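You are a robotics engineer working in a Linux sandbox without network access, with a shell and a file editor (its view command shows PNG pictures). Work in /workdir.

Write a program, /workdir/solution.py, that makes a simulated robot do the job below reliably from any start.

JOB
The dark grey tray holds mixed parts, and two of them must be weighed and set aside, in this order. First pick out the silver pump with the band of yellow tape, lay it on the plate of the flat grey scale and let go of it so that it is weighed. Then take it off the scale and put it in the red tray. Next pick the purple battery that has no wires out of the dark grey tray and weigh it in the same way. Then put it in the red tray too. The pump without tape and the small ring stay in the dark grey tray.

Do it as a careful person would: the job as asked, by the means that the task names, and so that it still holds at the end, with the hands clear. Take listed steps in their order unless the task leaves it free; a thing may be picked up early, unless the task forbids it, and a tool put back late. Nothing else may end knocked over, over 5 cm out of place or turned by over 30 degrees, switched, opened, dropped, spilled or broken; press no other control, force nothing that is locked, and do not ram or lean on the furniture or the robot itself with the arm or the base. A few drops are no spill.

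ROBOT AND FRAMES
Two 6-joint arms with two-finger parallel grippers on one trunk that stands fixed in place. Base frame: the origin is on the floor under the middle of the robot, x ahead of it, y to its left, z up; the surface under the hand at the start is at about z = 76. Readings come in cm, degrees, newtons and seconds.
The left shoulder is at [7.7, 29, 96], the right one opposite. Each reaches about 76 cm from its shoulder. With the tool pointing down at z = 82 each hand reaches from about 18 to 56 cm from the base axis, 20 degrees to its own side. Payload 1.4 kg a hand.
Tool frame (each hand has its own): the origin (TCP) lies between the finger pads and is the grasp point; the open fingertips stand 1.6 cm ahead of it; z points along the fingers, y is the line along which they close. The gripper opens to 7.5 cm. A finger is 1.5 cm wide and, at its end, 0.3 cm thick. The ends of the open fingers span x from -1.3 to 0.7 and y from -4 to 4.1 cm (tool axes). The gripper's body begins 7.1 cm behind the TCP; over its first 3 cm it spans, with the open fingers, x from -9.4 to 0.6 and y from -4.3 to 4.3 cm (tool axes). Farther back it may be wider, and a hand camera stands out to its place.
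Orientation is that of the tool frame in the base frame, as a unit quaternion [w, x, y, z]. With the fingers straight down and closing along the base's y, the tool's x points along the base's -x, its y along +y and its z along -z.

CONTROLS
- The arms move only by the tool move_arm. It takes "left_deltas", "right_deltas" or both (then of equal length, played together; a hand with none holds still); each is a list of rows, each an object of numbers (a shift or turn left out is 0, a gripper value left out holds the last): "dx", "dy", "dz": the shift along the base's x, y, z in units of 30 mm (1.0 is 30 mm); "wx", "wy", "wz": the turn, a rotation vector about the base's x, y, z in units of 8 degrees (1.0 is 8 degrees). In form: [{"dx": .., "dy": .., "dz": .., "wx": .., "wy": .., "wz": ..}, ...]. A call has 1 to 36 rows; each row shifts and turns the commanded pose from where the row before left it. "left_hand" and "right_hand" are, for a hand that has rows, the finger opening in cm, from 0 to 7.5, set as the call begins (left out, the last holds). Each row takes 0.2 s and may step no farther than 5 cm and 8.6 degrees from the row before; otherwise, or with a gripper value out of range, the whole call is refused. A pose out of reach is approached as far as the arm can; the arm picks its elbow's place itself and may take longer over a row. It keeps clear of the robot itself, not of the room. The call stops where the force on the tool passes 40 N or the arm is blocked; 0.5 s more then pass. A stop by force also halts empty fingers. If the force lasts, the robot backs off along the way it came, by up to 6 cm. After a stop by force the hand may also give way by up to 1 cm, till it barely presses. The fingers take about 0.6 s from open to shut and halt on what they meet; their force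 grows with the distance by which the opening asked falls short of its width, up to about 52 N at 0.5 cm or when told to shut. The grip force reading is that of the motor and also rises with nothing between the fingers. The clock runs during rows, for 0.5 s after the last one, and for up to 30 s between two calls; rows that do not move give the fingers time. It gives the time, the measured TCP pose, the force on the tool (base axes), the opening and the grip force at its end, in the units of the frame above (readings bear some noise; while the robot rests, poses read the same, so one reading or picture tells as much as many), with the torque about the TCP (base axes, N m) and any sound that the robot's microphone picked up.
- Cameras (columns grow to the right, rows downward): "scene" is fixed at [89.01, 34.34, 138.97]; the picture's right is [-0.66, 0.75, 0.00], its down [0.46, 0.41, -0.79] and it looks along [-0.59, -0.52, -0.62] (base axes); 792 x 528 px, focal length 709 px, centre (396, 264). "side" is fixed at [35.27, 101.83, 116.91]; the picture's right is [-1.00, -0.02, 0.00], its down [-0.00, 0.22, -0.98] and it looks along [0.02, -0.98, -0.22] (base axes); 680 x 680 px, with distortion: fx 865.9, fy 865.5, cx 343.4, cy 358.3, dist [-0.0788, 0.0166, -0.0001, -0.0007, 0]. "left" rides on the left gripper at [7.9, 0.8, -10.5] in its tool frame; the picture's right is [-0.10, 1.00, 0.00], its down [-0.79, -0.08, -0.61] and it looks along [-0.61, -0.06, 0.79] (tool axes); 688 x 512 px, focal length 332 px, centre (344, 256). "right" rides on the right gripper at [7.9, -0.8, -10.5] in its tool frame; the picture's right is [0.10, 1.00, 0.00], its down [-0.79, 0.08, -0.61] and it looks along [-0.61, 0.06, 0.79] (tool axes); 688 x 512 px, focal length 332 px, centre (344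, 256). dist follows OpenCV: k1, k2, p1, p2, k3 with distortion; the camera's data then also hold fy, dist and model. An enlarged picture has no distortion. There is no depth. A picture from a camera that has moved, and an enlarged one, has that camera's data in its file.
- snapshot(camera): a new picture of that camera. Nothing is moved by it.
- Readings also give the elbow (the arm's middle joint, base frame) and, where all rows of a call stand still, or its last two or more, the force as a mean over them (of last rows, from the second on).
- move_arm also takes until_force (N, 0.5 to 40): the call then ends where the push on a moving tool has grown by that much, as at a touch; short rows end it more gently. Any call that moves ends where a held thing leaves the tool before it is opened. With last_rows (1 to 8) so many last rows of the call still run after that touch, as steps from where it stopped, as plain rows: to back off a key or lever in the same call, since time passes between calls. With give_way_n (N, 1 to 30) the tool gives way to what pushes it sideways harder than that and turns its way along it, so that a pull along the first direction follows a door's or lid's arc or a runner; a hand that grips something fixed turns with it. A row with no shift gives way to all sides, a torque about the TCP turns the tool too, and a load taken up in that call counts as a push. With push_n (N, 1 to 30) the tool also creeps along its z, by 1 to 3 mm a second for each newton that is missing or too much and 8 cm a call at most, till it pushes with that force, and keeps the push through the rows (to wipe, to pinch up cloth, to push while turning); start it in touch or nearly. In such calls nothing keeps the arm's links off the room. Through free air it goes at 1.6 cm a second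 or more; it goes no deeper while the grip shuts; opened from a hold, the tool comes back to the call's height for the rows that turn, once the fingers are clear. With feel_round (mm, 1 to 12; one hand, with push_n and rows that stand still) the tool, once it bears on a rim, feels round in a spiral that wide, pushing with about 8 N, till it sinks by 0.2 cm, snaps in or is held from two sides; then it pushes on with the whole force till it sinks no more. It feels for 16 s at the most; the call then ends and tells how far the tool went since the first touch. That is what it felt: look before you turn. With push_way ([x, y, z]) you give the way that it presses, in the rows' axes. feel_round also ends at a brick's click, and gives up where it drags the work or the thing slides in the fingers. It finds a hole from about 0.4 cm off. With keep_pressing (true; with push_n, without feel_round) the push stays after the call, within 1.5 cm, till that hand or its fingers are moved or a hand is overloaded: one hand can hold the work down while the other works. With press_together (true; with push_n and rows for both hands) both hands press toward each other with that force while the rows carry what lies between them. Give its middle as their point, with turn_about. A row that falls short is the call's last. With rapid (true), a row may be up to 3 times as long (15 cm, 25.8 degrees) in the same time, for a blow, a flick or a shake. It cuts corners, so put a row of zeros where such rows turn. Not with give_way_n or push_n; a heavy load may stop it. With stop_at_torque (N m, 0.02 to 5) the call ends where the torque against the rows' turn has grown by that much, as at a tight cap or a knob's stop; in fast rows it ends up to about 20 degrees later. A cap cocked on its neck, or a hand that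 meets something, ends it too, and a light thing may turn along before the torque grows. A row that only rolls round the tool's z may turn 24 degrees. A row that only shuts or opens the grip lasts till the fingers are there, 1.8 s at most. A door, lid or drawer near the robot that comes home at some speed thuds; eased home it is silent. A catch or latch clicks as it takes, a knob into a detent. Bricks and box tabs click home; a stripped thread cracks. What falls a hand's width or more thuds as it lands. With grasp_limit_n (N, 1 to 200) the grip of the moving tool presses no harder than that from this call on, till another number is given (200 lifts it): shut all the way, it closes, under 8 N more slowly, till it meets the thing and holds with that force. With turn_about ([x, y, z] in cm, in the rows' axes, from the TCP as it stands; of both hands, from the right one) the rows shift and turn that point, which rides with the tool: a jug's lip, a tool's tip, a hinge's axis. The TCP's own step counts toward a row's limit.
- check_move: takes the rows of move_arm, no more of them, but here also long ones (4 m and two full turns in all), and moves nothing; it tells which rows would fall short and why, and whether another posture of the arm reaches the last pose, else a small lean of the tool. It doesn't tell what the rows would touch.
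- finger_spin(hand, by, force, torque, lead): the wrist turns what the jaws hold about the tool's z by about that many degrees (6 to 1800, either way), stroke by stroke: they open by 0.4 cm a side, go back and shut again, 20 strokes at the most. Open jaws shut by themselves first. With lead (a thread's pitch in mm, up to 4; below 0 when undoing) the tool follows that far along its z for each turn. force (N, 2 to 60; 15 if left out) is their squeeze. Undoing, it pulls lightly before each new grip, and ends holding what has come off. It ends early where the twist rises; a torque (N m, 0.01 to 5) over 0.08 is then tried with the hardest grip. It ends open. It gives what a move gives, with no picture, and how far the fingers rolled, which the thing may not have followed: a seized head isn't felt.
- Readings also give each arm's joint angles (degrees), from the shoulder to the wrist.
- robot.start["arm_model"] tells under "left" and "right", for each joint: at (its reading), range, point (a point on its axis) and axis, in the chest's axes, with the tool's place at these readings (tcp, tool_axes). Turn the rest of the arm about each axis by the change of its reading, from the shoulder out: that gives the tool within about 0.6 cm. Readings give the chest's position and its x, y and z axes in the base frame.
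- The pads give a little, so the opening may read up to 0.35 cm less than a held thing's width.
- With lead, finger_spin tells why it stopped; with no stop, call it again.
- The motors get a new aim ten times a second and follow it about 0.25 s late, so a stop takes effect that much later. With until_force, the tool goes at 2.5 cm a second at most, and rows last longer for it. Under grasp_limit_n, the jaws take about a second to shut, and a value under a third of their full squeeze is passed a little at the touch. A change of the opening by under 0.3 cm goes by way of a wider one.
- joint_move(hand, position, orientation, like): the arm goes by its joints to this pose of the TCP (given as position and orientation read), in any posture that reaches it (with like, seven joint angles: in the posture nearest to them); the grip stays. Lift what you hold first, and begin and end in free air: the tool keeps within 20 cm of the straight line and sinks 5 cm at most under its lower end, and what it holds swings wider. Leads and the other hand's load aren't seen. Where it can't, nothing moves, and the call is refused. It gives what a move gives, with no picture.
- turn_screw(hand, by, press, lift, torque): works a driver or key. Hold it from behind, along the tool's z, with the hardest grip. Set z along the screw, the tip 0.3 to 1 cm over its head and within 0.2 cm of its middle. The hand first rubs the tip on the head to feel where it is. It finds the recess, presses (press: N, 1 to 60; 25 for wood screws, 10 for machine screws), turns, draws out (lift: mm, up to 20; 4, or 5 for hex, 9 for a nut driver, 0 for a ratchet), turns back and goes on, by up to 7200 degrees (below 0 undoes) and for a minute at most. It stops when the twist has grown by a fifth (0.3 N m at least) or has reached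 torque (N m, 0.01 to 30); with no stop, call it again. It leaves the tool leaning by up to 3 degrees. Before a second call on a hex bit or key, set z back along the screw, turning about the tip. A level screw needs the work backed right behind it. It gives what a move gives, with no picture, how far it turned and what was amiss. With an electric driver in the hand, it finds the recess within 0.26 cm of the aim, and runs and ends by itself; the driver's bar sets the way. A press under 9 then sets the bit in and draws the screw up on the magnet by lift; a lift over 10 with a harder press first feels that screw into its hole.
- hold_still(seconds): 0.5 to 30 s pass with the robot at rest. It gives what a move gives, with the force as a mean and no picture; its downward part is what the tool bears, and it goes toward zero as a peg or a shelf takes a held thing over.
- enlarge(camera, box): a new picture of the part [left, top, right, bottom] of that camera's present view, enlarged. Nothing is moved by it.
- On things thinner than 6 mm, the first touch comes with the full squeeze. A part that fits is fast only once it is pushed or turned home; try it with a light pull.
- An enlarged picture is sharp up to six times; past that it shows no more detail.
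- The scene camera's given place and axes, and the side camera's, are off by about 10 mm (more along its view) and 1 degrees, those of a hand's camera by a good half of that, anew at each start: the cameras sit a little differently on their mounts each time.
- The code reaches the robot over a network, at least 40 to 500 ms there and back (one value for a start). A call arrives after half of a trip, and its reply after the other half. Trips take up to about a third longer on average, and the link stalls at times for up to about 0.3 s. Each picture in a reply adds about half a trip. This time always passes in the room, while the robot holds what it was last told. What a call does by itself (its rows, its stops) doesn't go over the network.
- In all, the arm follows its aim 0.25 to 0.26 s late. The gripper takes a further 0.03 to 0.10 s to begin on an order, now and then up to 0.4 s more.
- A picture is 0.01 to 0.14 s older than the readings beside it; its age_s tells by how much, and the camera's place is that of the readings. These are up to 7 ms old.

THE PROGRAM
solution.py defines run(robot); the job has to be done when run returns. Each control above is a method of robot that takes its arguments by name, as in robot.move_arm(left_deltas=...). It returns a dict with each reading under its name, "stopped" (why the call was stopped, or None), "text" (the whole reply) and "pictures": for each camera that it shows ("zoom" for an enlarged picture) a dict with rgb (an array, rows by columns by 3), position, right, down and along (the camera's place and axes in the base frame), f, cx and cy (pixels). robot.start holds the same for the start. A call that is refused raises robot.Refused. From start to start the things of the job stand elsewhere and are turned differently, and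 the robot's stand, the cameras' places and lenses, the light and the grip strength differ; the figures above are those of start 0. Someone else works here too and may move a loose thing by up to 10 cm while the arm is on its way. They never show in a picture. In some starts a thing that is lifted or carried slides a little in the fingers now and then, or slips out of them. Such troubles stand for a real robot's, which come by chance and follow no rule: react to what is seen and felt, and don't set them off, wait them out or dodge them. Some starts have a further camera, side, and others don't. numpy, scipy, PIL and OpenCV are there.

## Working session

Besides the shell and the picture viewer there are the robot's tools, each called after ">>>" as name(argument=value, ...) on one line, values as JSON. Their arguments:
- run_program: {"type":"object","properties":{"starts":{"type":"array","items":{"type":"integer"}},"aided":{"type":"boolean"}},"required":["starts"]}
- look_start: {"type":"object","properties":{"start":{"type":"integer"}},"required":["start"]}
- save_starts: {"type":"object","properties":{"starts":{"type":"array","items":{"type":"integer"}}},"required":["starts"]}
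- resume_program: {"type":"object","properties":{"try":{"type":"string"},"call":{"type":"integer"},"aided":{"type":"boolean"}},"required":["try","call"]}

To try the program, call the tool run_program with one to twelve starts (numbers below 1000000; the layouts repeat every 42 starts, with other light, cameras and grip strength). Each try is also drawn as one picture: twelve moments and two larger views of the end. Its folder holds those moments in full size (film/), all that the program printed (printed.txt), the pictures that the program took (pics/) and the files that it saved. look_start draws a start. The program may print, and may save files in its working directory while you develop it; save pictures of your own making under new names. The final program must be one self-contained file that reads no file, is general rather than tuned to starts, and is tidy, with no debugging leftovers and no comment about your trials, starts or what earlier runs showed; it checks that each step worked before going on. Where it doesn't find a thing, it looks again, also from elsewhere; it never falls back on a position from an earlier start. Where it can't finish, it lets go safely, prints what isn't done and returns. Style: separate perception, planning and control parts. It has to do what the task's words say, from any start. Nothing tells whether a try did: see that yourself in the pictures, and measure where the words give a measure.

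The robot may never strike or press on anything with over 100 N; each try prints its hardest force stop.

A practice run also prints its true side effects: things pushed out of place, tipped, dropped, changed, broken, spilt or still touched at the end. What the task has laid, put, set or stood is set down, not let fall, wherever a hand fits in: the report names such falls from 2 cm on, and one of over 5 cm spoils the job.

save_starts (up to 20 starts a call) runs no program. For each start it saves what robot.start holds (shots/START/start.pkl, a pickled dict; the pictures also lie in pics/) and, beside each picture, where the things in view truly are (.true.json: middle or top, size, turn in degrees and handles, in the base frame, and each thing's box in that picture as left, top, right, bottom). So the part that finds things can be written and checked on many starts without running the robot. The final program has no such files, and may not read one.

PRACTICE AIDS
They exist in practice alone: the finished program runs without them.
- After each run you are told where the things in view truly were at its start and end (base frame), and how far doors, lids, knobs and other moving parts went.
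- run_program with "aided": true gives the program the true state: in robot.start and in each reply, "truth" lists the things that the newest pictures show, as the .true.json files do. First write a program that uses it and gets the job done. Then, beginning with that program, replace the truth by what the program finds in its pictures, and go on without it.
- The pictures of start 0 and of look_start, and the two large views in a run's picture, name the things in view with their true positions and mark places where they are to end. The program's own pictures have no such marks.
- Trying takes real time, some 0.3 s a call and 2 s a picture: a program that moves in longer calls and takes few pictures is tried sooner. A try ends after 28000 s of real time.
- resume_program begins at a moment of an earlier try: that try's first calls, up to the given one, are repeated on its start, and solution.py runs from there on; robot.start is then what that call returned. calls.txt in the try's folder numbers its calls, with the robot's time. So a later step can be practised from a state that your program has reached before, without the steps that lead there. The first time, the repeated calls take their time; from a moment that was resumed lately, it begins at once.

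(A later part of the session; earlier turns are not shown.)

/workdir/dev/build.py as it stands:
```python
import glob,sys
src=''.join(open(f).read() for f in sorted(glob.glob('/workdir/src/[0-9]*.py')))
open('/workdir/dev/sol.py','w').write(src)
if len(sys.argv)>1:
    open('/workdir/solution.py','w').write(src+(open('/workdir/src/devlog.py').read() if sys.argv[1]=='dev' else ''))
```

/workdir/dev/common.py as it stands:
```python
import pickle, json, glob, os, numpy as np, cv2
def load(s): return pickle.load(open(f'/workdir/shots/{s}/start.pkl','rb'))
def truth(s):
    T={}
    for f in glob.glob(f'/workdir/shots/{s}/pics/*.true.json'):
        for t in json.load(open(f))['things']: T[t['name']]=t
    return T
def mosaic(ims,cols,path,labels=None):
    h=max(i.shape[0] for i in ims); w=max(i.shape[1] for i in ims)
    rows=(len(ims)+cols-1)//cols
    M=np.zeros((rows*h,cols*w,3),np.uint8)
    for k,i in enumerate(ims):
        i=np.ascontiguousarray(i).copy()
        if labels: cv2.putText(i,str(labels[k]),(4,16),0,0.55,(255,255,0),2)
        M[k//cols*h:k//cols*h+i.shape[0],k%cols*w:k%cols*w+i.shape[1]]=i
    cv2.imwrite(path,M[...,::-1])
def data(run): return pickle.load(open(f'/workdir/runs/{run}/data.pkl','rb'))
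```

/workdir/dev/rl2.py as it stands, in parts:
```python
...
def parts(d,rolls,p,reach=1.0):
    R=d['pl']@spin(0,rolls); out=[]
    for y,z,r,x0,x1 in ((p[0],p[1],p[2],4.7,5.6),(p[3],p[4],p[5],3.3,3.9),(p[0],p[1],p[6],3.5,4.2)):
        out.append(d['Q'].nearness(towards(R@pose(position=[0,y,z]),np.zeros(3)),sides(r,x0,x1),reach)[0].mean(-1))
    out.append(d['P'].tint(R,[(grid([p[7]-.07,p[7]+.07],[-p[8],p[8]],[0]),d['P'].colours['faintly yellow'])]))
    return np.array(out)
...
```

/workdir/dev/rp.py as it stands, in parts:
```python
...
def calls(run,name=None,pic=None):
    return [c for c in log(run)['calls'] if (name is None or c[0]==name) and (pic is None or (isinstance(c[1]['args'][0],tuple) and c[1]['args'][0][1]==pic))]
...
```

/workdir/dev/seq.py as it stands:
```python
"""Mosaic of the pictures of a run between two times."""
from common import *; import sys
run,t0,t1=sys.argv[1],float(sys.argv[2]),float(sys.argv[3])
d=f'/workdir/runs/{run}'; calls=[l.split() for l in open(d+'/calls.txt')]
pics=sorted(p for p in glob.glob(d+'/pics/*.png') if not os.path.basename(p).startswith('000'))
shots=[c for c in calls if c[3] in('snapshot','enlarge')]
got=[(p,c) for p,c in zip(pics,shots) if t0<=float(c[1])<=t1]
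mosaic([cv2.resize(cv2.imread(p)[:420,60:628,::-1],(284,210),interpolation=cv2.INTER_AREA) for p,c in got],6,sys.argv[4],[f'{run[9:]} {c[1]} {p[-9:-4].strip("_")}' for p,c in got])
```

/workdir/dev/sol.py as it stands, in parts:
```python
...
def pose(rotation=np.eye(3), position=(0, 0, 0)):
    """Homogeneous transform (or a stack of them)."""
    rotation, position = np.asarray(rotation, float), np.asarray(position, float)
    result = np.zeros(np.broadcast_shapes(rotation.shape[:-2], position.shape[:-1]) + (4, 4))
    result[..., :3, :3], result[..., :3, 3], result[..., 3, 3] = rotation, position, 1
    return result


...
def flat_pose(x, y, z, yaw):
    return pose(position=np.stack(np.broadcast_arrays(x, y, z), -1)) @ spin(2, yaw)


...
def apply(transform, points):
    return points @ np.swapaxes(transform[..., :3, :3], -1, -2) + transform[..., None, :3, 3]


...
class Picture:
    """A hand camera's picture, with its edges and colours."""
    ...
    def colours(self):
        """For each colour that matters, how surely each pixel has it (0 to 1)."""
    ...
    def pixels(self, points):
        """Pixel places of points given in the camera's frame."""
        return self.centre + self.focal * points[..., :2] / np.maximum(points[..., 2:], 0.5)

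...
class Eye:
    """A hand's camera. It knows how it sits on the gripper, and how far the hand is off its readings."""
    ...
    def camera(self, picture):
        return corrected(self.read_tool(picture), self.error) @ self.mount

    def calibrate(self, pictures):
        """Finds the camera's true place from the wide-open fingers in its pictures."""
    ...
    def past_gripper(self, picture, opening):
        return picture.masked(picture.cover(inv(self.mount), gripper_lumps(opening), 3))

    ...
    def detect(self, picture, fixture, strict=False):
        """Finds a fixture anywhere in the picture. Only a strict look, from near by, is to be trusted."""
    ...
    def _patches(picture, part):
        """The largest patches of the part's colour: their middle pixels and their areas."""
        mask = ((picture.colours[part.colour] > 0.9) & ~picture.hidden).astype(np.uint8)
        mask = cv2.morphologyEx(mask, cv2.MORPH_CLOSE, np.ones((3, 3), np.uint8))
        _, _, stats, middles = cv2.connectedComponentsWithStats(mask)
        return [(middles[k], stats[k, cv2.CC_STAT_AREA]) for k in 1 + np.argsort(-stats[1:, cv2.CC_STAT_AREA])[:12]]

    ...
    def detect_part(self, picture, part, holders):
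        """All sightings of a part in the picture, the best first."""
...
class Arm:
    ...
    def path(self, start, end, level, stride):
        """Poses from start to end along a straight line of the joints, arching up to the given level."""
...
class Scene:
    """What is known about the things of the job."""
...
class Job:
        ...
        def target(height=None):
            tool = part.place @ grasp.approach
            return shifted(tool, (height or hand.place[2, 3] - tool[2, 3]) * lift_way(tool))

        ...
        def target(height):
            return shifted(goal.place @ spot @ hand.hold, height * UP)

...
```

View /tmp/a.png

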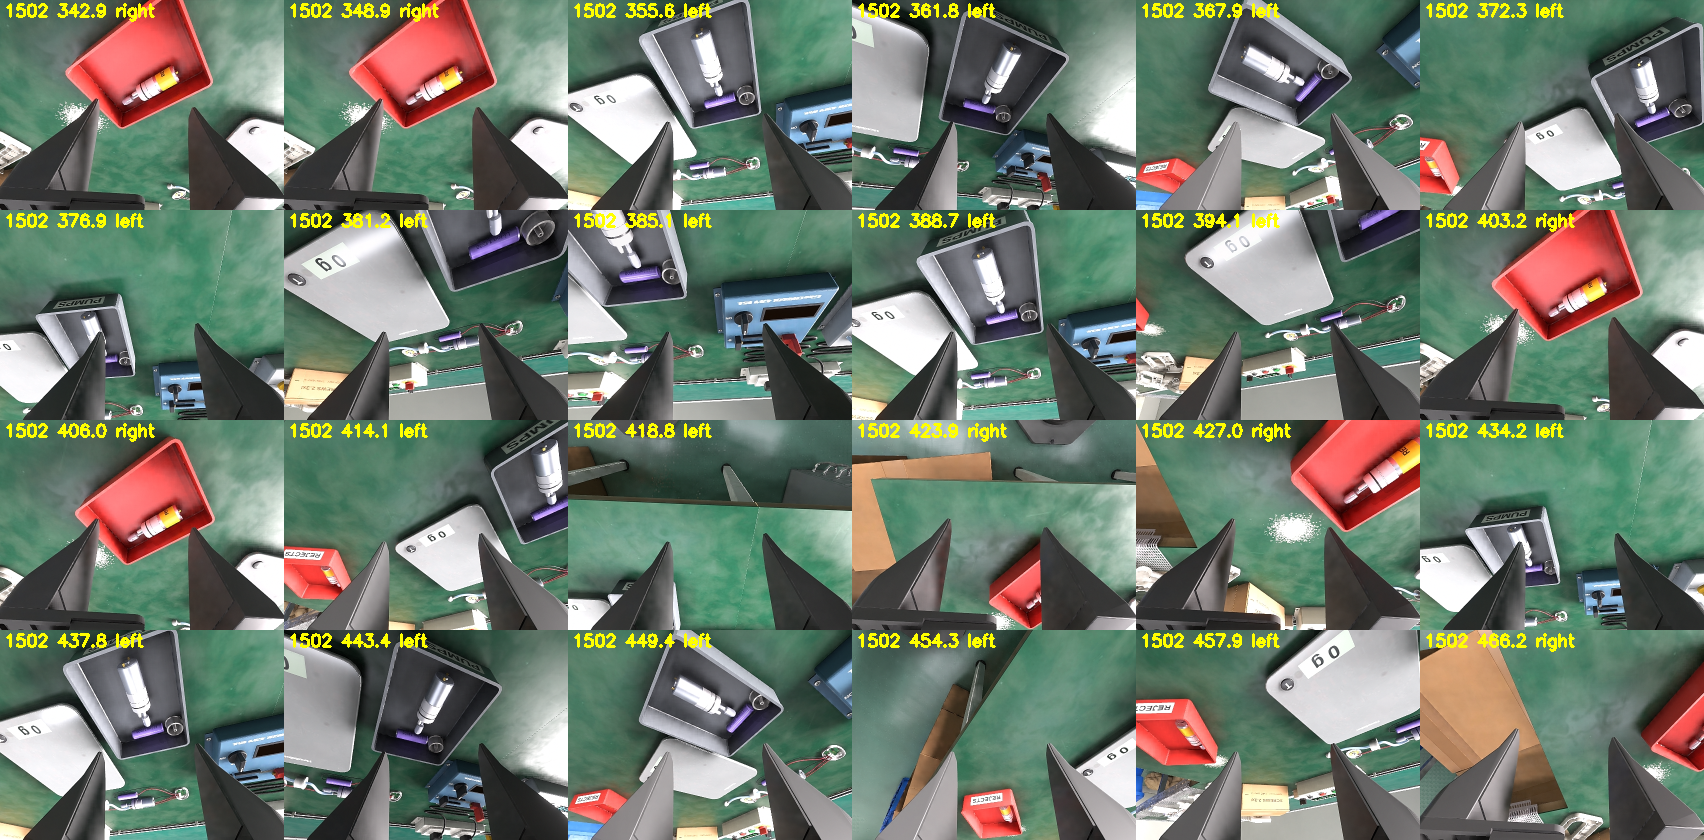

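```bash
cd /workdir/dev; cat rp.py | head -60; echo ----; cat dp.py | head -50; echo; cat ../src/devlog.py; cat ../runs/036_start1502/pics/239_left.json
```

```text
"""Replay of logged perception calls."""
from common import *; from sol import *; import sol
np.set_printoptions(precision=2,suppress=True,linewidth=220)
_C={}
def log(run):
    if run not in _C:
        _C.clear(); _C[run]=pickle.load(open(f'/workdir/runs/{run}/log.pkl','rb'))
    return _C[run]
def shot(run,k):
    s=dict(log(run)['shots'][k]); s['rgb']=cv2.imdecode(s['rgb'],1); return s
def state(run,st):
    sc=Scene(); named={o.name:o for o in sc.fixtures+sc.parts+[Bench,sc.bystander]}
    def ob(o):
        if isinstance(o,list): return [ob(x) for x in o]
        if isinstance(o,tuple) and o and isinstance(o[0],str):
            if o[0]=='pic':
                P=Picture(shot(run,o[1])); P.k=o[1]; P.hidden=np.unpackbits(o[2]).reshape(P.hidden.shape)>0; return P
            x=named[o[1]]
            if o[0]=='fix':
                if x is not Bench: x.place=o[2]
            else: x.holder=ob(o[2]); x.local=o[3]
            return x
        return o
    e=object.__new__(Eye); e.__dict__.update({k:ob(v) for k,v in st['eye'].items()})
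    return e,[ob(a) for a in st['args']]
def calls(run,name=None,pic=None):
    return [c for c in log(run)['calls'] if (name is None or c[0]==name) and (pic is None or (isinstance(c[1]['args'][0],tuple) and c[1]['args'][0][1]==pic))]
def dots(im,P,placing,pts,col,Z=1):
    for u,v in P.pixels(apply(placing,pts[:,:3])):
        cv2.circle(im,(int(((u+.5)*Z-.5)*8),int(((v+.5)*Z-.5)*8)),6,col,-1,cv2.LINE_AA,3)
def overlay(run,pic,Z=1,crop=None,post=True):
    im=cv2.resize(shot(run,pic)['rgb'],None,fx=Z,fy=Z,interpolation=cv2.INTER_CUBIC); c0=None
    for c in calls(run,pic=pic):
        e,a=state(run,c[2] if post else c[1]); P=a[0]; o=a[1]; cam=e.camera(P)
        if c[0]=='held_part':
            pl=inv(e.mount)@towards(inv(a[2]),e.mount[:3,3]); dots(im,P,pl,o.outline(inv(pl)[:3,3]),(0,255,0),Z); c0=P.pixels(pl[:3,3])
        elif isinstance(o,Part):
            if o.holder is not None:
                pl=inv(cam)@towards(o.place,cam[:3,3]); dots(im,P,pl,o.outline(inv(pl)[:3,3]),(0,255,0),Z); c0=P.pixels(pl[:3,3])
        elif o.place is not None: dots(im,P,inv(cam)@o.place,o.outline((inv(o.place)@cam)[:3,3]),(0,255,255),Z)
    if crop and c0 is not None:
        x,y=np.clip(c0*Z-crop/2,0,np.array(im.shape[1::-1])-crop).astype(int); im=im[y:y+crop,x:x+crop]
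    return im
def show(items,cols=3,Z=1,crop=None,path='/tmp/a.png',scale=1):
    ims=[overlay(r,k,Z,crop) for r,k in items]
    if scale!=1: ims=[cv2.resize(i,None,fx=scale,fy=scale,interpolation=cv2.INTER_AREA) for i in ims]
    mosaic(ims,cols,path,[f'{r} {k}' for r,k in items])
if __name__=='__main__':
    import sys
    items=[];opt=dict()
    for a in sys.argv[1:]:
        if '=' in a: k,v=a.split('='); opt[k]=eval(v)
        elif '_' in a: run=a
        else: items.append((run,int(a)))
    show(items,**opt)
----
from rp import *
import sys
for run in sys.argv[1:]:
    for c in calls(run,'detect_part'):
        e,a=state(run,c[1]); P,part,H=a
        t=c[4]['yellow-taped pump' if part.nozzle else 'bare battery cell']
        if t['centre'][2]-76-part.radius>0.15: continue
        r=e.detect_part(*a); T=flat_pose(*t['centre'],t['yaw'])@flat_pose(-1.42 if part.nozzle else 0,0,0,0)
        print(run,P.k,part.name[:5],[(x.holder.name[:5],difference(x.holder.place@x.local,T)[[0,1,2,5]].round(1).tolist()) for x in r])



# ---- development log ----
import pickle as _pk, time as _tm, traceback as _tb
_L = open('log.txt', 'w')
_S = dict(t=0, truth={}, n=0, shots=[], calls=[], moves=[], last=None)
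np.set_printoptions(precision=2, suppress=True, linewidth=220)
def _log(*a):
    print('%6.1f' % _S['t'], *a, file=_L, flush=True)
def _yaw(T): return np.degrees(np.arctan2(T[1, 0], T[0, 0]))
def _p(T): return '(%.2f %.2f %.2f y%.1f p%.1f)' % (*T[:3, 3], _yaw(T), np.degrees(np.arcsin(np.clip(T[2, 0], -1, 1))))
_N = {'dark grey tray': 'pump tray', 'red tray': 'reject tray', 'scale': 'bench scale', 'taped pump': 'yellow-taped pump', 'bare battery': 'bare battery cell', 'bare pump': 'bare pump'}
def _true(o):
    t = _S['truth'].get(_N.get(o.name))
    if o is Bench: return Bench.place
    if not t: return None
    if isinstance(o, Part): return flat_pose(*t['centre'], t['yaw']) @ flat_pose(-1.29 if o.nozzle else 0, 0, 0, 0)
    return flat_pose(*t['centre'][:2], BENCH_Z, t['yaw'] + 90)
def _cmp(o, holder=None, local=None):
    T = _true(o)
    if T is None: return ''
    if isinstance(o, Part):
        H = _true(holder)
        if H is None: return ''
        if H[:3, 0] @ holder.place[:3, 0] < 0: H = H @ spin(2, 180)
        return 'TRUE ' + _p(inv(H) @ T)
    return 'TRUE ' + _p(T)
class _R:
    def __init__(s, r): s.r = r; s.start = r.start; s.Refused = r.Refused; s._t(r.start)
    def _t(s, rep):
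        _S['t'] = rep.get('t', _S['t']); _S['last'] = rep
        for t in rep.get('truth') or []: _S['truth'][t['name']] = t
    def __getattr__(s, n):
        def f(**k):
            rep = getattr(s.r, n)(**k); _S['n'] += 1; s._t(rep)
            odd = [l for l in rep.get('text', '').split('\n') if not l.startswith(('t:', 'left_', 'right_', 'chest', 'left joints', 'right joints', 'truth')) and n != 'snapshot' and len(l) < 400]
            if odd: _log('#%d' % _S['n'], n, 'TEXT', odd)
            return rep
        return f
def _wrap(cls, name, after):
    o = getattr(cls, name)
    def f(self, *a, **k):
        t0 = _tm.process_time(); pre = _state(self, a) if cls is Eye else None; _F.clear() if cls is Eye else None
        r = o(self, *a, **k)
        after(self, a, r, _tm.process_time() - t0)
        if pre: _S['calls'].append((name, pre, _state(self, a), _S['n'], dict(_S['truth'])))
        return r
    setattr(cls, name, f)
def _obj(o):
    if isinstance(o, Picture): return ('pic', o.k, np.packbits(o.hidden))
    if isinstance(o, Part): return ('part', o.name, _obj(o.holder), None if o.local is None else o.local.copy())
    if isinstance(o, (Tray, Scale)) or o is Bench: return ('fix', o.name, o.place)
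    if isinstance(o, list): return [_obj(x) for x in o]
    return o
def _state(e, a): return dict(eye={k: _obj(v) for k, v in e.__dict__.items()}, args=[_obj(x) for x in a])
_pi = Picture.__init__
def _pinit(self, shot):
    _pi(self, shot); self.k = len(_S['shots'])
    _S['shots'].append({**shot, 'rgb': cv2.imencode('.png', shot['rgb'])[1]})
Picture.__init__ = _pinit
_F = []
_fit = fit
def fit(*a, **k):
    r = _fit(*a, **k); _F.append('%.0f/%.0f/%.0f' % (100 * r.support, 100 * r.tint, 100 * r.shown)); return r
_wrap(Eye, 'calibrate', lambda s, a, r, t: _log('calibrate', r, _F, difference(s.mount, s.reported_mount)))
for _n in ('track', 'detect'):
    _wrap(Eye, _n, lambda s, a, r, t, _n=_n: _log(' ', _n, 'pic%d' % a[0].k, a[1].name, r, ' '.join(_F), *((_p(a[1].place), _cmp(a[1]), 'err', s.error) if r else ()), '%.1fs' % t))
_wrap(Eye, 'track_part', lambda s, a, r, t: _log('  track_part', 'pic%d' % a[0].k, r, ' '.join(_F), _p(a[1].local), _cmp(a[1], a[1].holder)))
_wrap(Eye, 'detect_part', lambda s, a, r, t: _log('  detect_part', 'pic%d' % a[0].k, a[1].name, ' '.join(_F), *[(x[0].name, _p(x[1]), _cmp(a[1], x[0])) for x in r], '%.1fs' % t))
_wrap(Eye, 'held_part', lambda s, a, r, t: _log('  held_part', 'pic%d' % a[0].k, ' '.join(_F), 'KEPT' if r is a[2] else _p(a[2] @ inv(r))))
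_wrap(Eye, 'sweep', lambda s, a, r, t: _log('  sweep', 'pic%d' % a[0].k, r, ' '.join(_F), r and (_p(a[1].local), _cmp(a[1], a[2]))))
_wrap(Eye, 'roll_scores', lambda s, a, r, t: _log('  roll_scores', 'pic%d' % a[0].k, ' '.join(_F), ROLLS[r.argmax()], '%.2f' % r.max(), 'TRUE', _S['truth'].get('bare pump', {}).get('tilt')))
_wrap(Job, 'measure_roll', lambda s, a, r, t: _log('ROLL', r, 'TRUE', _S['truth'].get('bare pump', {}).get('tilt')))
_wrap(Eye, 'clutter', lambda s, a, r, t: _log('  clutter', len(r)))
def _ori(T):
    R = T[:3, :3] @ DOWN[:3, :3]; y, r, p = Rotation.from_matrix(R).as_euler('ZXY', degrees=True); return '[%.2f %.2f %.2f yaw%.1f roll%.1f pitch%.1f]' % (*T[:3, 3], y, r, -p)
_wrap(Planner, 'grasp', lambda s, a, r, t: _log('PLAN grasp', a[0].name, '->', a[1].name, r and (r.hand.name, _ori(r.approach), 'open %.2f' % r.opening, r.hand.arm.joints(a[0].place @ r.approach)), '%.1fs' % t))
_wrap(Planner, 'regrasp', lambda s, a, r, t: _log('PLAN regrasp', a[2], r[0] and (r[0].hand.name, _ori(r[0].approach), _ori(r[1] @ r[0].hold), _p(r[1])), '%.1fs' % t))
_wrap(Planner, 'laying', lambda s, a, r, t: _log('PLAN laying', a[2].name, None if r is None else (_p(r), _ori(a[2].place @ r @ a[0].hold), a[0].arm.joints(a[2].place @ r @ a[0].hold)), '%.1fs' % t))
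_wrap(Hand, 'follow', lambda s, a, r, t: _log('#%d' % _S['n'], s.name[0], len(a[0]), _ori(s.place), 'lag', difference(s.read, s.command), 'w%.2f' % s.width, 'g%.0f' % _S['last'][s.name + '_gripper_force'], 'F', np.round(_S['last'][s.name + '_wrist_force'])))
_wrap(Hand, 'follow', lambda s, a, r, t: _S['moves'].append((s.name, _S['n'], s.arm.joints(np.array(a[0])), s.arm.joints(s.read), s.load and s.load.name)))
def _enter(cls, name):
    o = getattr(cls, name)
    def f(self, *a, **k):
        _log('>', name, *[x.name if hasattr(x, 'name') else _ori(x) if getattr(x, 'shape', 0) == (4, 4) else x for x in a if not isinstance(x, Picture)])
        return o(self, *a, **k)
    setattr(cls, name, f)
_wrap(Planner, 'escape', lambda s, a, r, t: _log('PLAN escape', r))
for _n in ('deliver', 'pick', 'lay', 'locate', 'find', 'look_at', 'put_back', 'rests_on'): _enter(Job, _n)
for _n in ('touch_down', 'nudge', 'park', 'sink', 'lift_off'): _enter(Hand, _n)
def _watch(s, a, r, t):
    if 'truth' in s.robot.start:
        s.robot.snapshot(camera=s.name)
        _log('   WATCH', r, *[(n[:6], _S['truth'][n]['centre'], _S['truth'][n]['yaw'], _S['truth'][n].get('tilt')) for n in ('yellow-taped pump', 'bare battery cell', 'bare pump') if n in _S['truth']])
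for _n in ('set_fingers', 'rise', 'touch_down', 'lift_off'): _wrap(Hand, _n, _watch)
_si = Setback.__init__
def _sinit(s, *a): _si(s, *a); _log('SETBACK', *a)
Setback.__init__ = _sinit
_run = run
def run(robot):
    try:
        _run(_R(robot))
    except Exception:
        _log(_tb.format_exc()); raise
    finally:
        _log('END'); _pk.dump(dict(shots=_S['shots'], calls=_S['calls']), open('log.pkl', 'wb')); _pk.dump(_S['moves'], open('moves.pkl', 'wb'))
{"position": [43.46, 25.38, 99.27], "right": [0.259, 0.9658, -0.015], "down": [0.6416, -0.1603, 0.7501], "along": [0.722, -0.2039, -0.6611], "f": 332.1, "cx": 344.0, "cy": 256.0, "age_s": 0.042}
```

```bash
cd /workdir/dev; python3 build.py; cat > un.py <<'EOF'
"""Offline replay on the pictures of an unaided run."""
from common import *; from sol import *; import sol
np.set_printoptions(precision=2,suppress=True,linewidth=220)
def ushot(run,name):
    d=f'/workdir/runs/{run}/pics/{name}'
    s=json.load(open(d+'.json')); s['rgb']=cv2.imread(d+'.png')[...,::-1].copy()
    for k in ('position','right','down','along'): s[k]=np.array(s[k])
    return s
def nominal(side):
    s=1 if side=='left' else -1
    R=np.column_stack([[-0.10*s,1,0],[-0.79,-0.08*s,-0.61],[-0.61,-0.06*s,0.79]]); u,_,v=np.linalg.svd(R)
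    return pose(u@v,[7.9,0.8*s,-10.5])
def ueye(run,side):
    P=Picture(ushot(run,'000_'+side)); e=Eye(P.reported@inv(nominal(side)),P); e.calibrate([P]); return e
EOF
cat > /tmp/t.py <<'EOF'
from un import *
run='036_start1502'; e=ueye(run,'left'); sc=Scene()
sc.source.place=flat_pose(54.9,21.8,76,1); sc.scale.place=flat_pose(63,5,76,0); sc.target.place=flat_pose(49.2,-23,76,-42)
ims=[]
f0=sol.fit
def f(*a,**k):
    r=f0(*a,**k); print('    fit %.2f %.2f %.2f %.2f'%r[1:]); return r
for n in ('239_left','241_left','243_left'):
    P=e.past_gripper(Picture(ushot(run,n)),7.5); print(n,e.detect(P,sc.source,True))
    b=sc.parts[1]; print([(p.round(),a) for p,a in e._patches(P,b)], 'whole',2*b.radius*np.ptp(b.coloured)*(P.focal/norm(e.camera(P)[:3,3]-[60,22,77]))**2)
    sol.fit=f; print(e.detect_part(P,b,sc.fixtures+[Bench])); sol.fit=f0
    c=P.pixels(apply(inv(e.camera(P)),np.array([[60,22,77.]])))[0].astype(int)
    crop=lambda im: cv2.resize(im[c[1]-70:c[1]+70,c[0]-100:c[0]+100],None,fx=2.5,fy=2.5,interpolation=cv2.INTER_NEAREST)
    ims+=[crop(ushot(run,n)['rgb']),crop(np.dstack([np.uint8(255*P.colours['purple'])]*3))]
mosaic(ims[::2]+ims[1::2],3,'/tmp/a.png')
EOF
PYTHONPATH=.:$PYTHONPATH python3 /tmp/t.py
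```

```text
239_left True
[(array([372., 216.]), np.int32(3608)), (array([322., 330.]), np.int32(242)), (array([340., 339.]), np.int32(67)), (array([352., 342.]), np.int32(16)), (array([628., 274.]), np.int32(10)), (array([638., 273.]), np.int32(6)), (array([619., 276.]), np.int32(5)), (array([332., 336.]), np.int32(2))] whole 1073.5803881438665
    fit 0.64 0.80 1.00 1.01
    fit 0.34 0.66 1.00 0.67
    fit 0.52 0.70 1.00 0.94
    fit 0.53 0.59 1.00 0.77
    fit 0.53 0.60 1.00 0.79
    fit 0.66 0.60 1.00 0.89
[]
241_left True
[(array([309., 228.]), np.int32(3556)), (array([169., 307.]), np.int32(831)), (array([342., 256.]), np.int32(3)), (array([448., 346.]), np.int32(1))] whole 1111.953391418581
    fit 0.89 0.85 1.00 1.17
    fit 0.45 0.67 1.00 0.71
    fit 0.89 0.82 1.00 1.22
[]
243_left True
[(array([421., 182.]), np.int32(3968)), (array([448., 304.]), np.int32(20))] whole 1121.178852251235
[]
```

View /tmp/a.png

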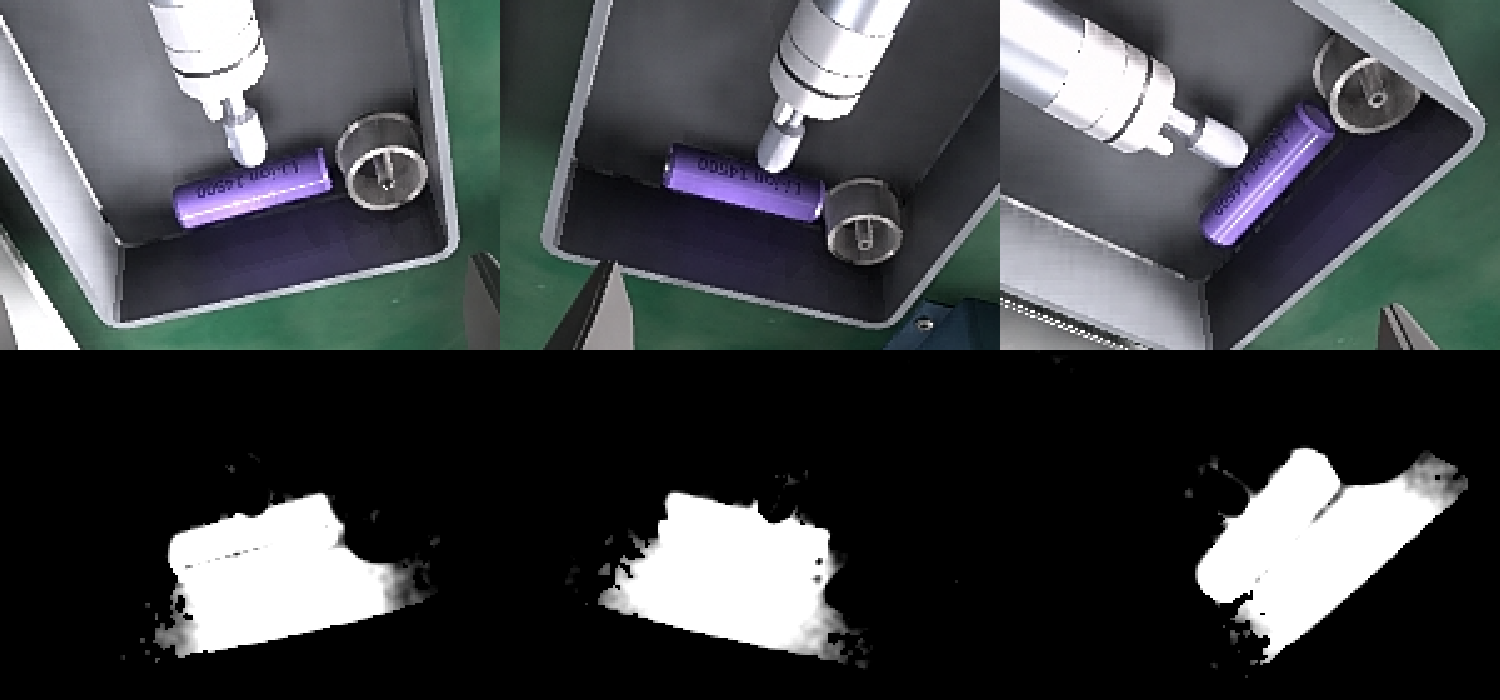

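```bash
cd /workdir/dev; python3 seq.py 036_start1413 40 330 /tmp/a.png; python3 seq.py 036_start1413 520 600 /tmp/b.png; grep -c . ../runs/036_start1413/calls.txt
```

```text
379
```

View /tmp/a.png

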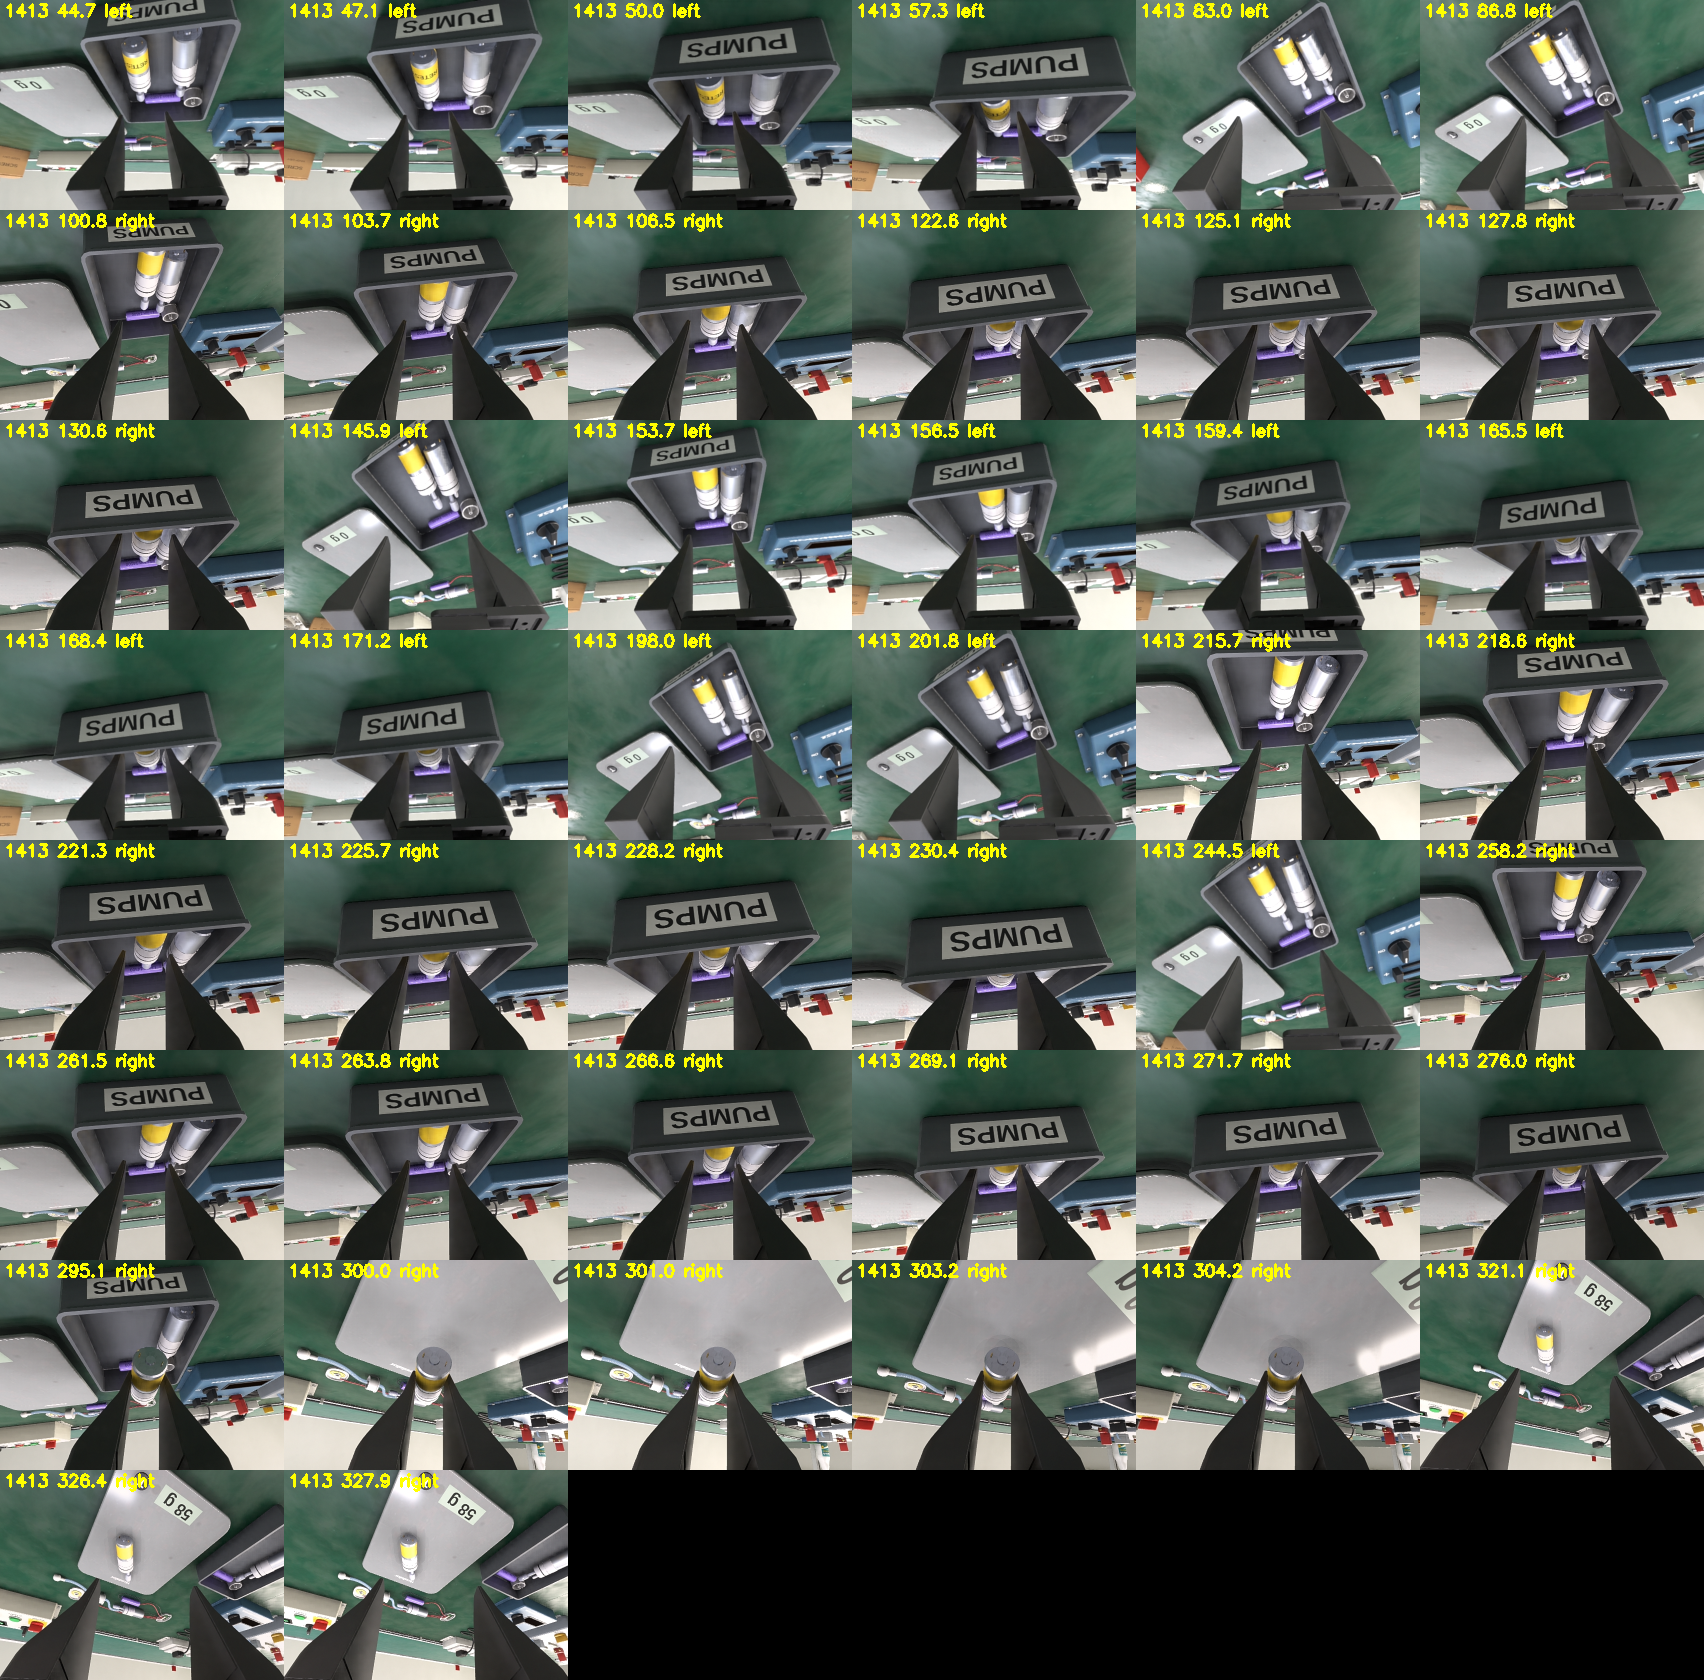

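View /tmp/b.png

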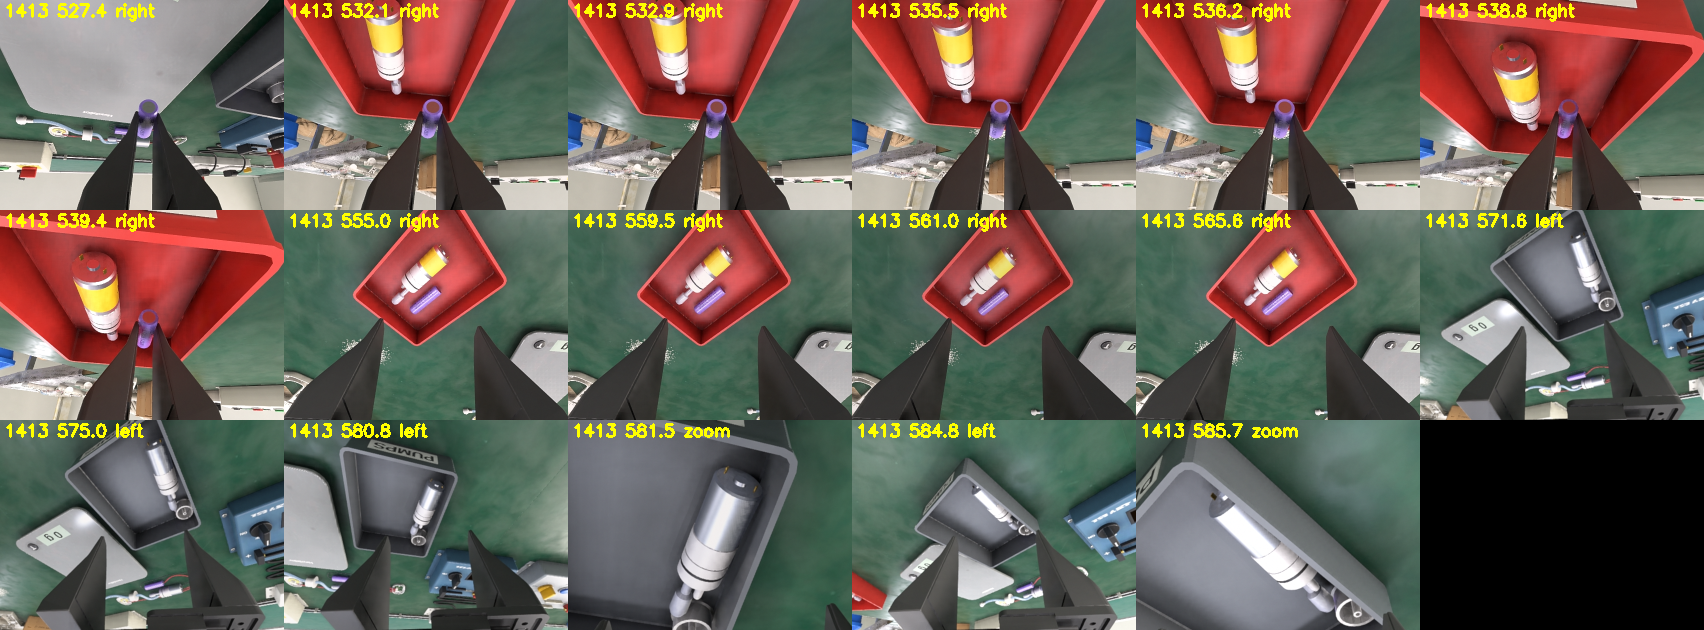

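```bash
cd /workdir/dev; python3 seq.py 036_start1323 440 840 /tmp/a.png; python3 -c "
import cv2; im=cv2.imread('/tmp/a.png'); print(im.shape)"
```

```text
(2100, 1704, 3)
```

View /tmp/a.png

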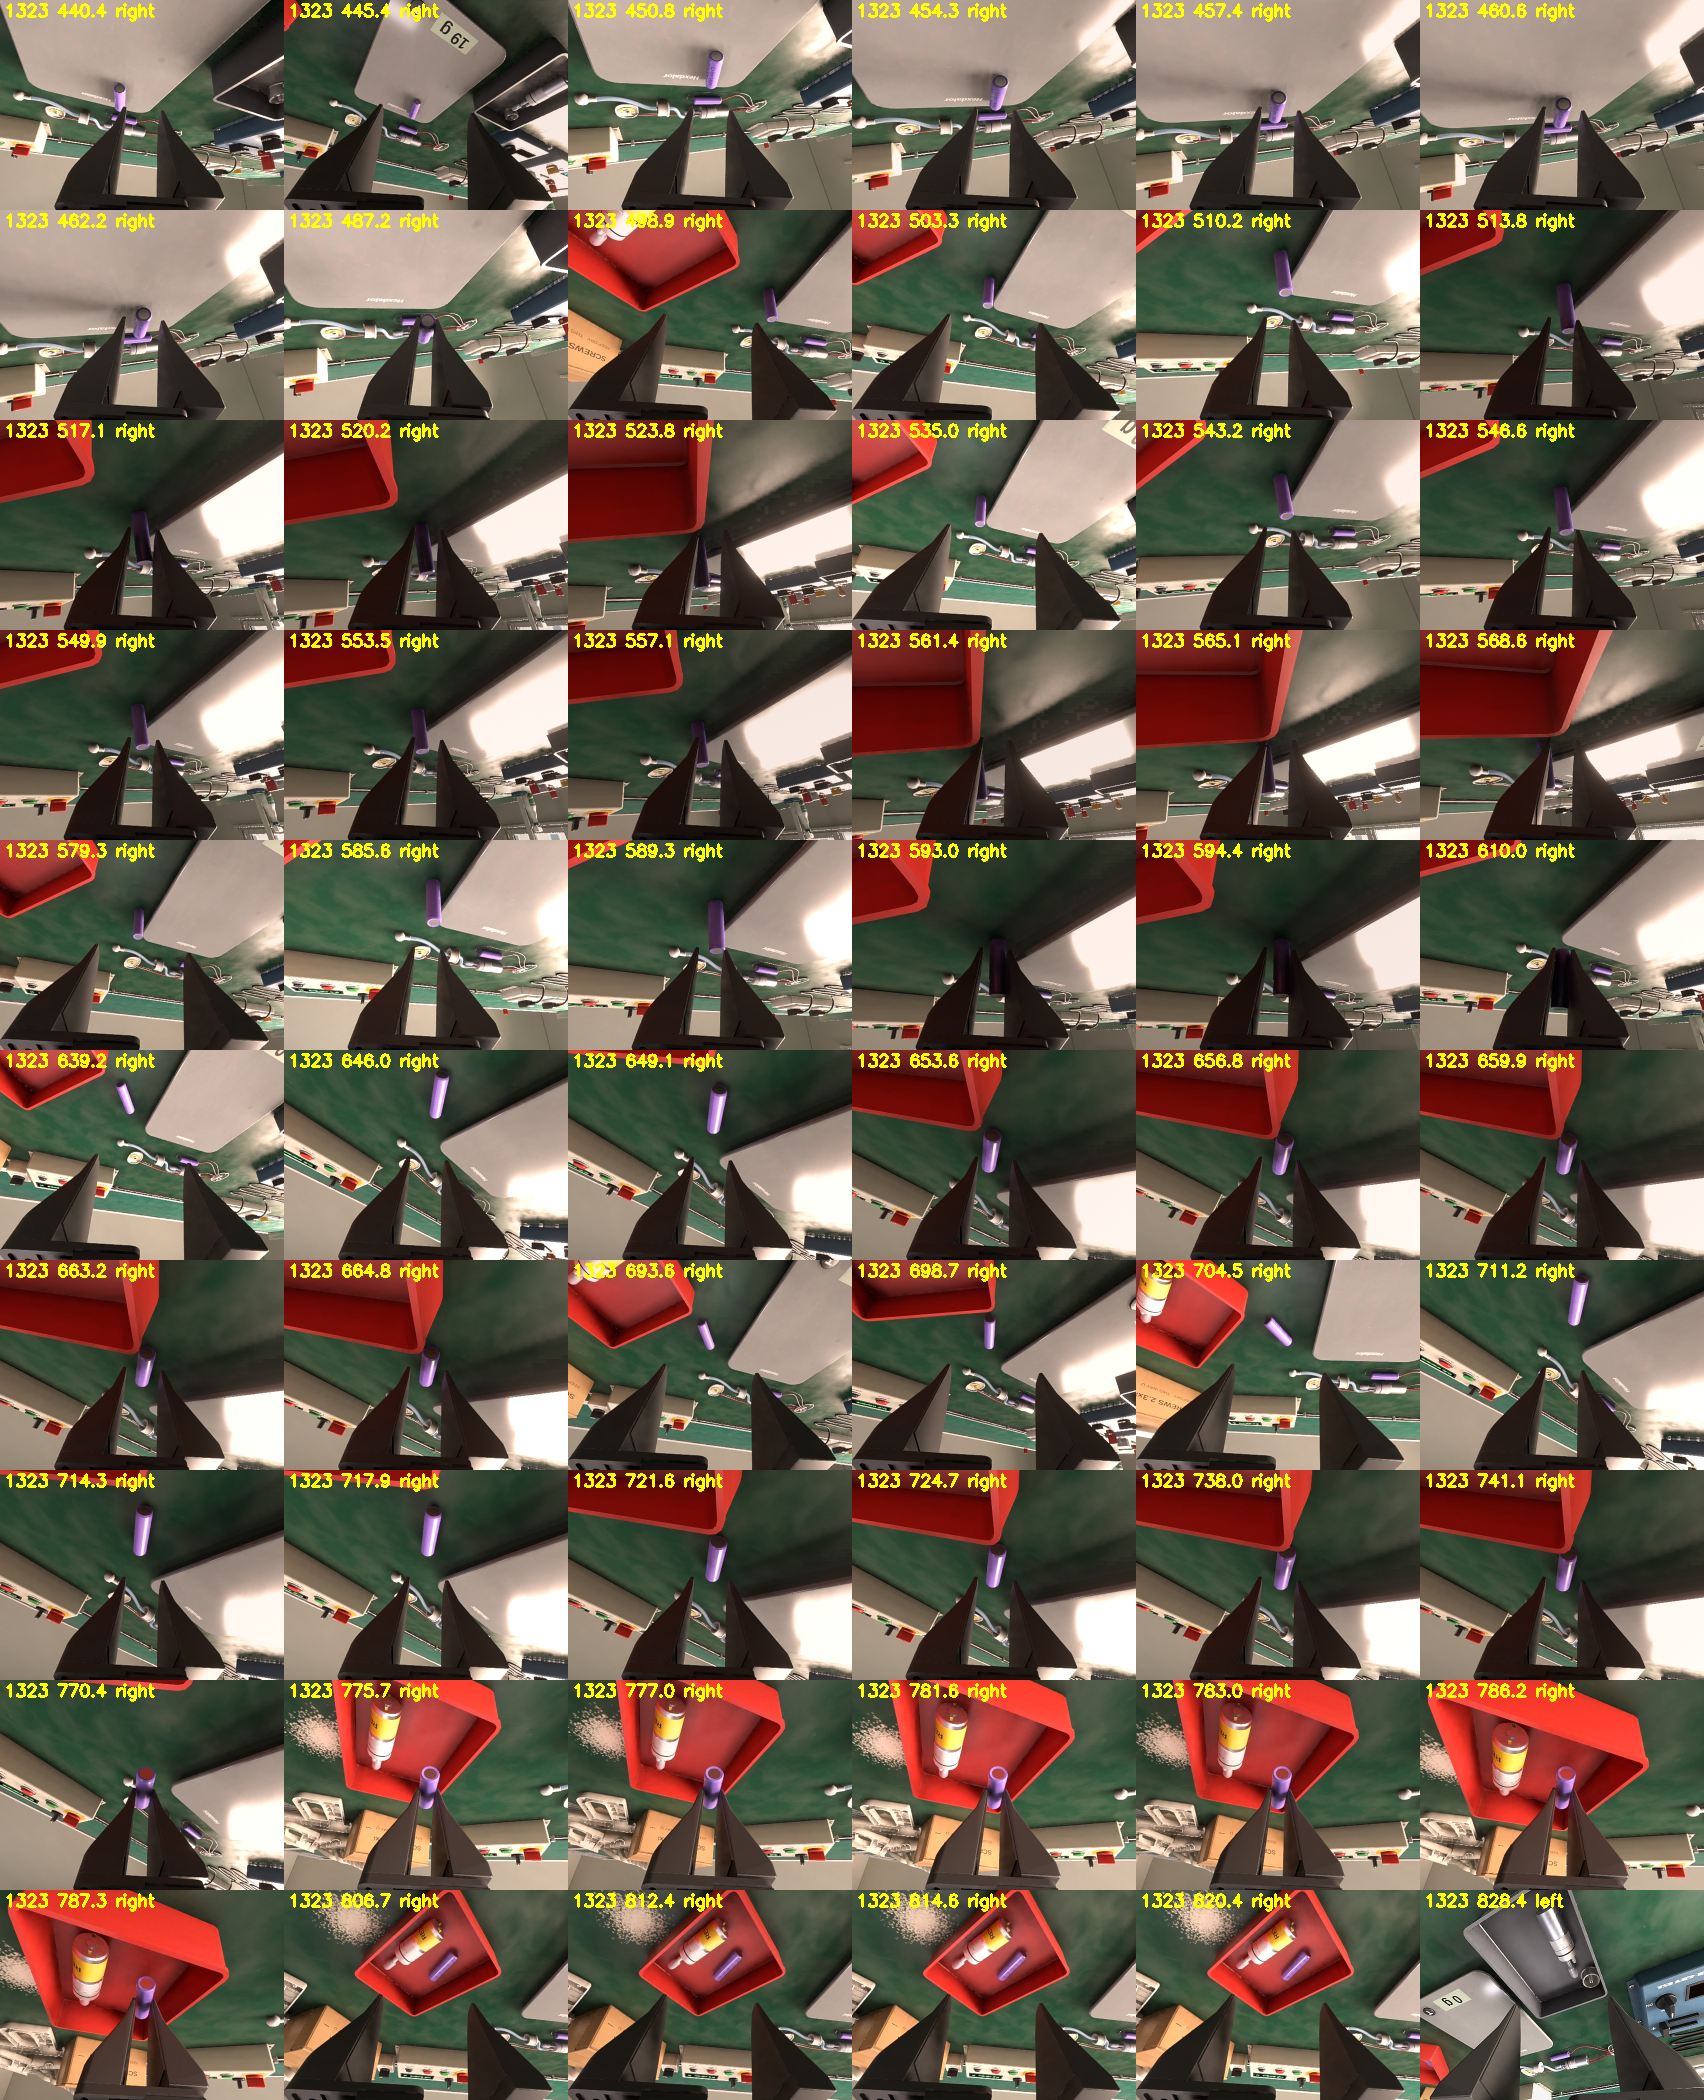

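```bash
cd /workdir/dev; cat > seq2.py <<'EOF'
"""Smaller mosaic of every n-th picture of a run between two times."""
from common import *; import sys
run,t0,t1,n=sys.argv[1],float(sys.argv[2]),float(sys.argv[3]),int(sys.argv[4])
d=f'/workdir/runs/{run}'; calls=[l.split() for l in open(d+'/calls.txt')]
pics=sorted(p for p in glob.glob(d+'/pics/*.png') if not os.path.basename(p).startswith('000'))
shots=[c for c in calls if c[3] in('snapshot','enlarge')]
got=[(p,c) for p,c in zip(pics,shots) if t0<=float(c[1])<=t1][::n]
mosaic([cv2.resize(cv2.imread(p)[:360,104:584,::-1],(200,150),interpolation=cv2.INTER_AREA) for p,c in got],8,'/tmp/a.png',[f'{c[1]} {p[-9:-4].strip("_")[0]}' for p,c in got])
EOF
python3 seq2.py 036_start1368 40 1100 2
```

```text
(no output)
```

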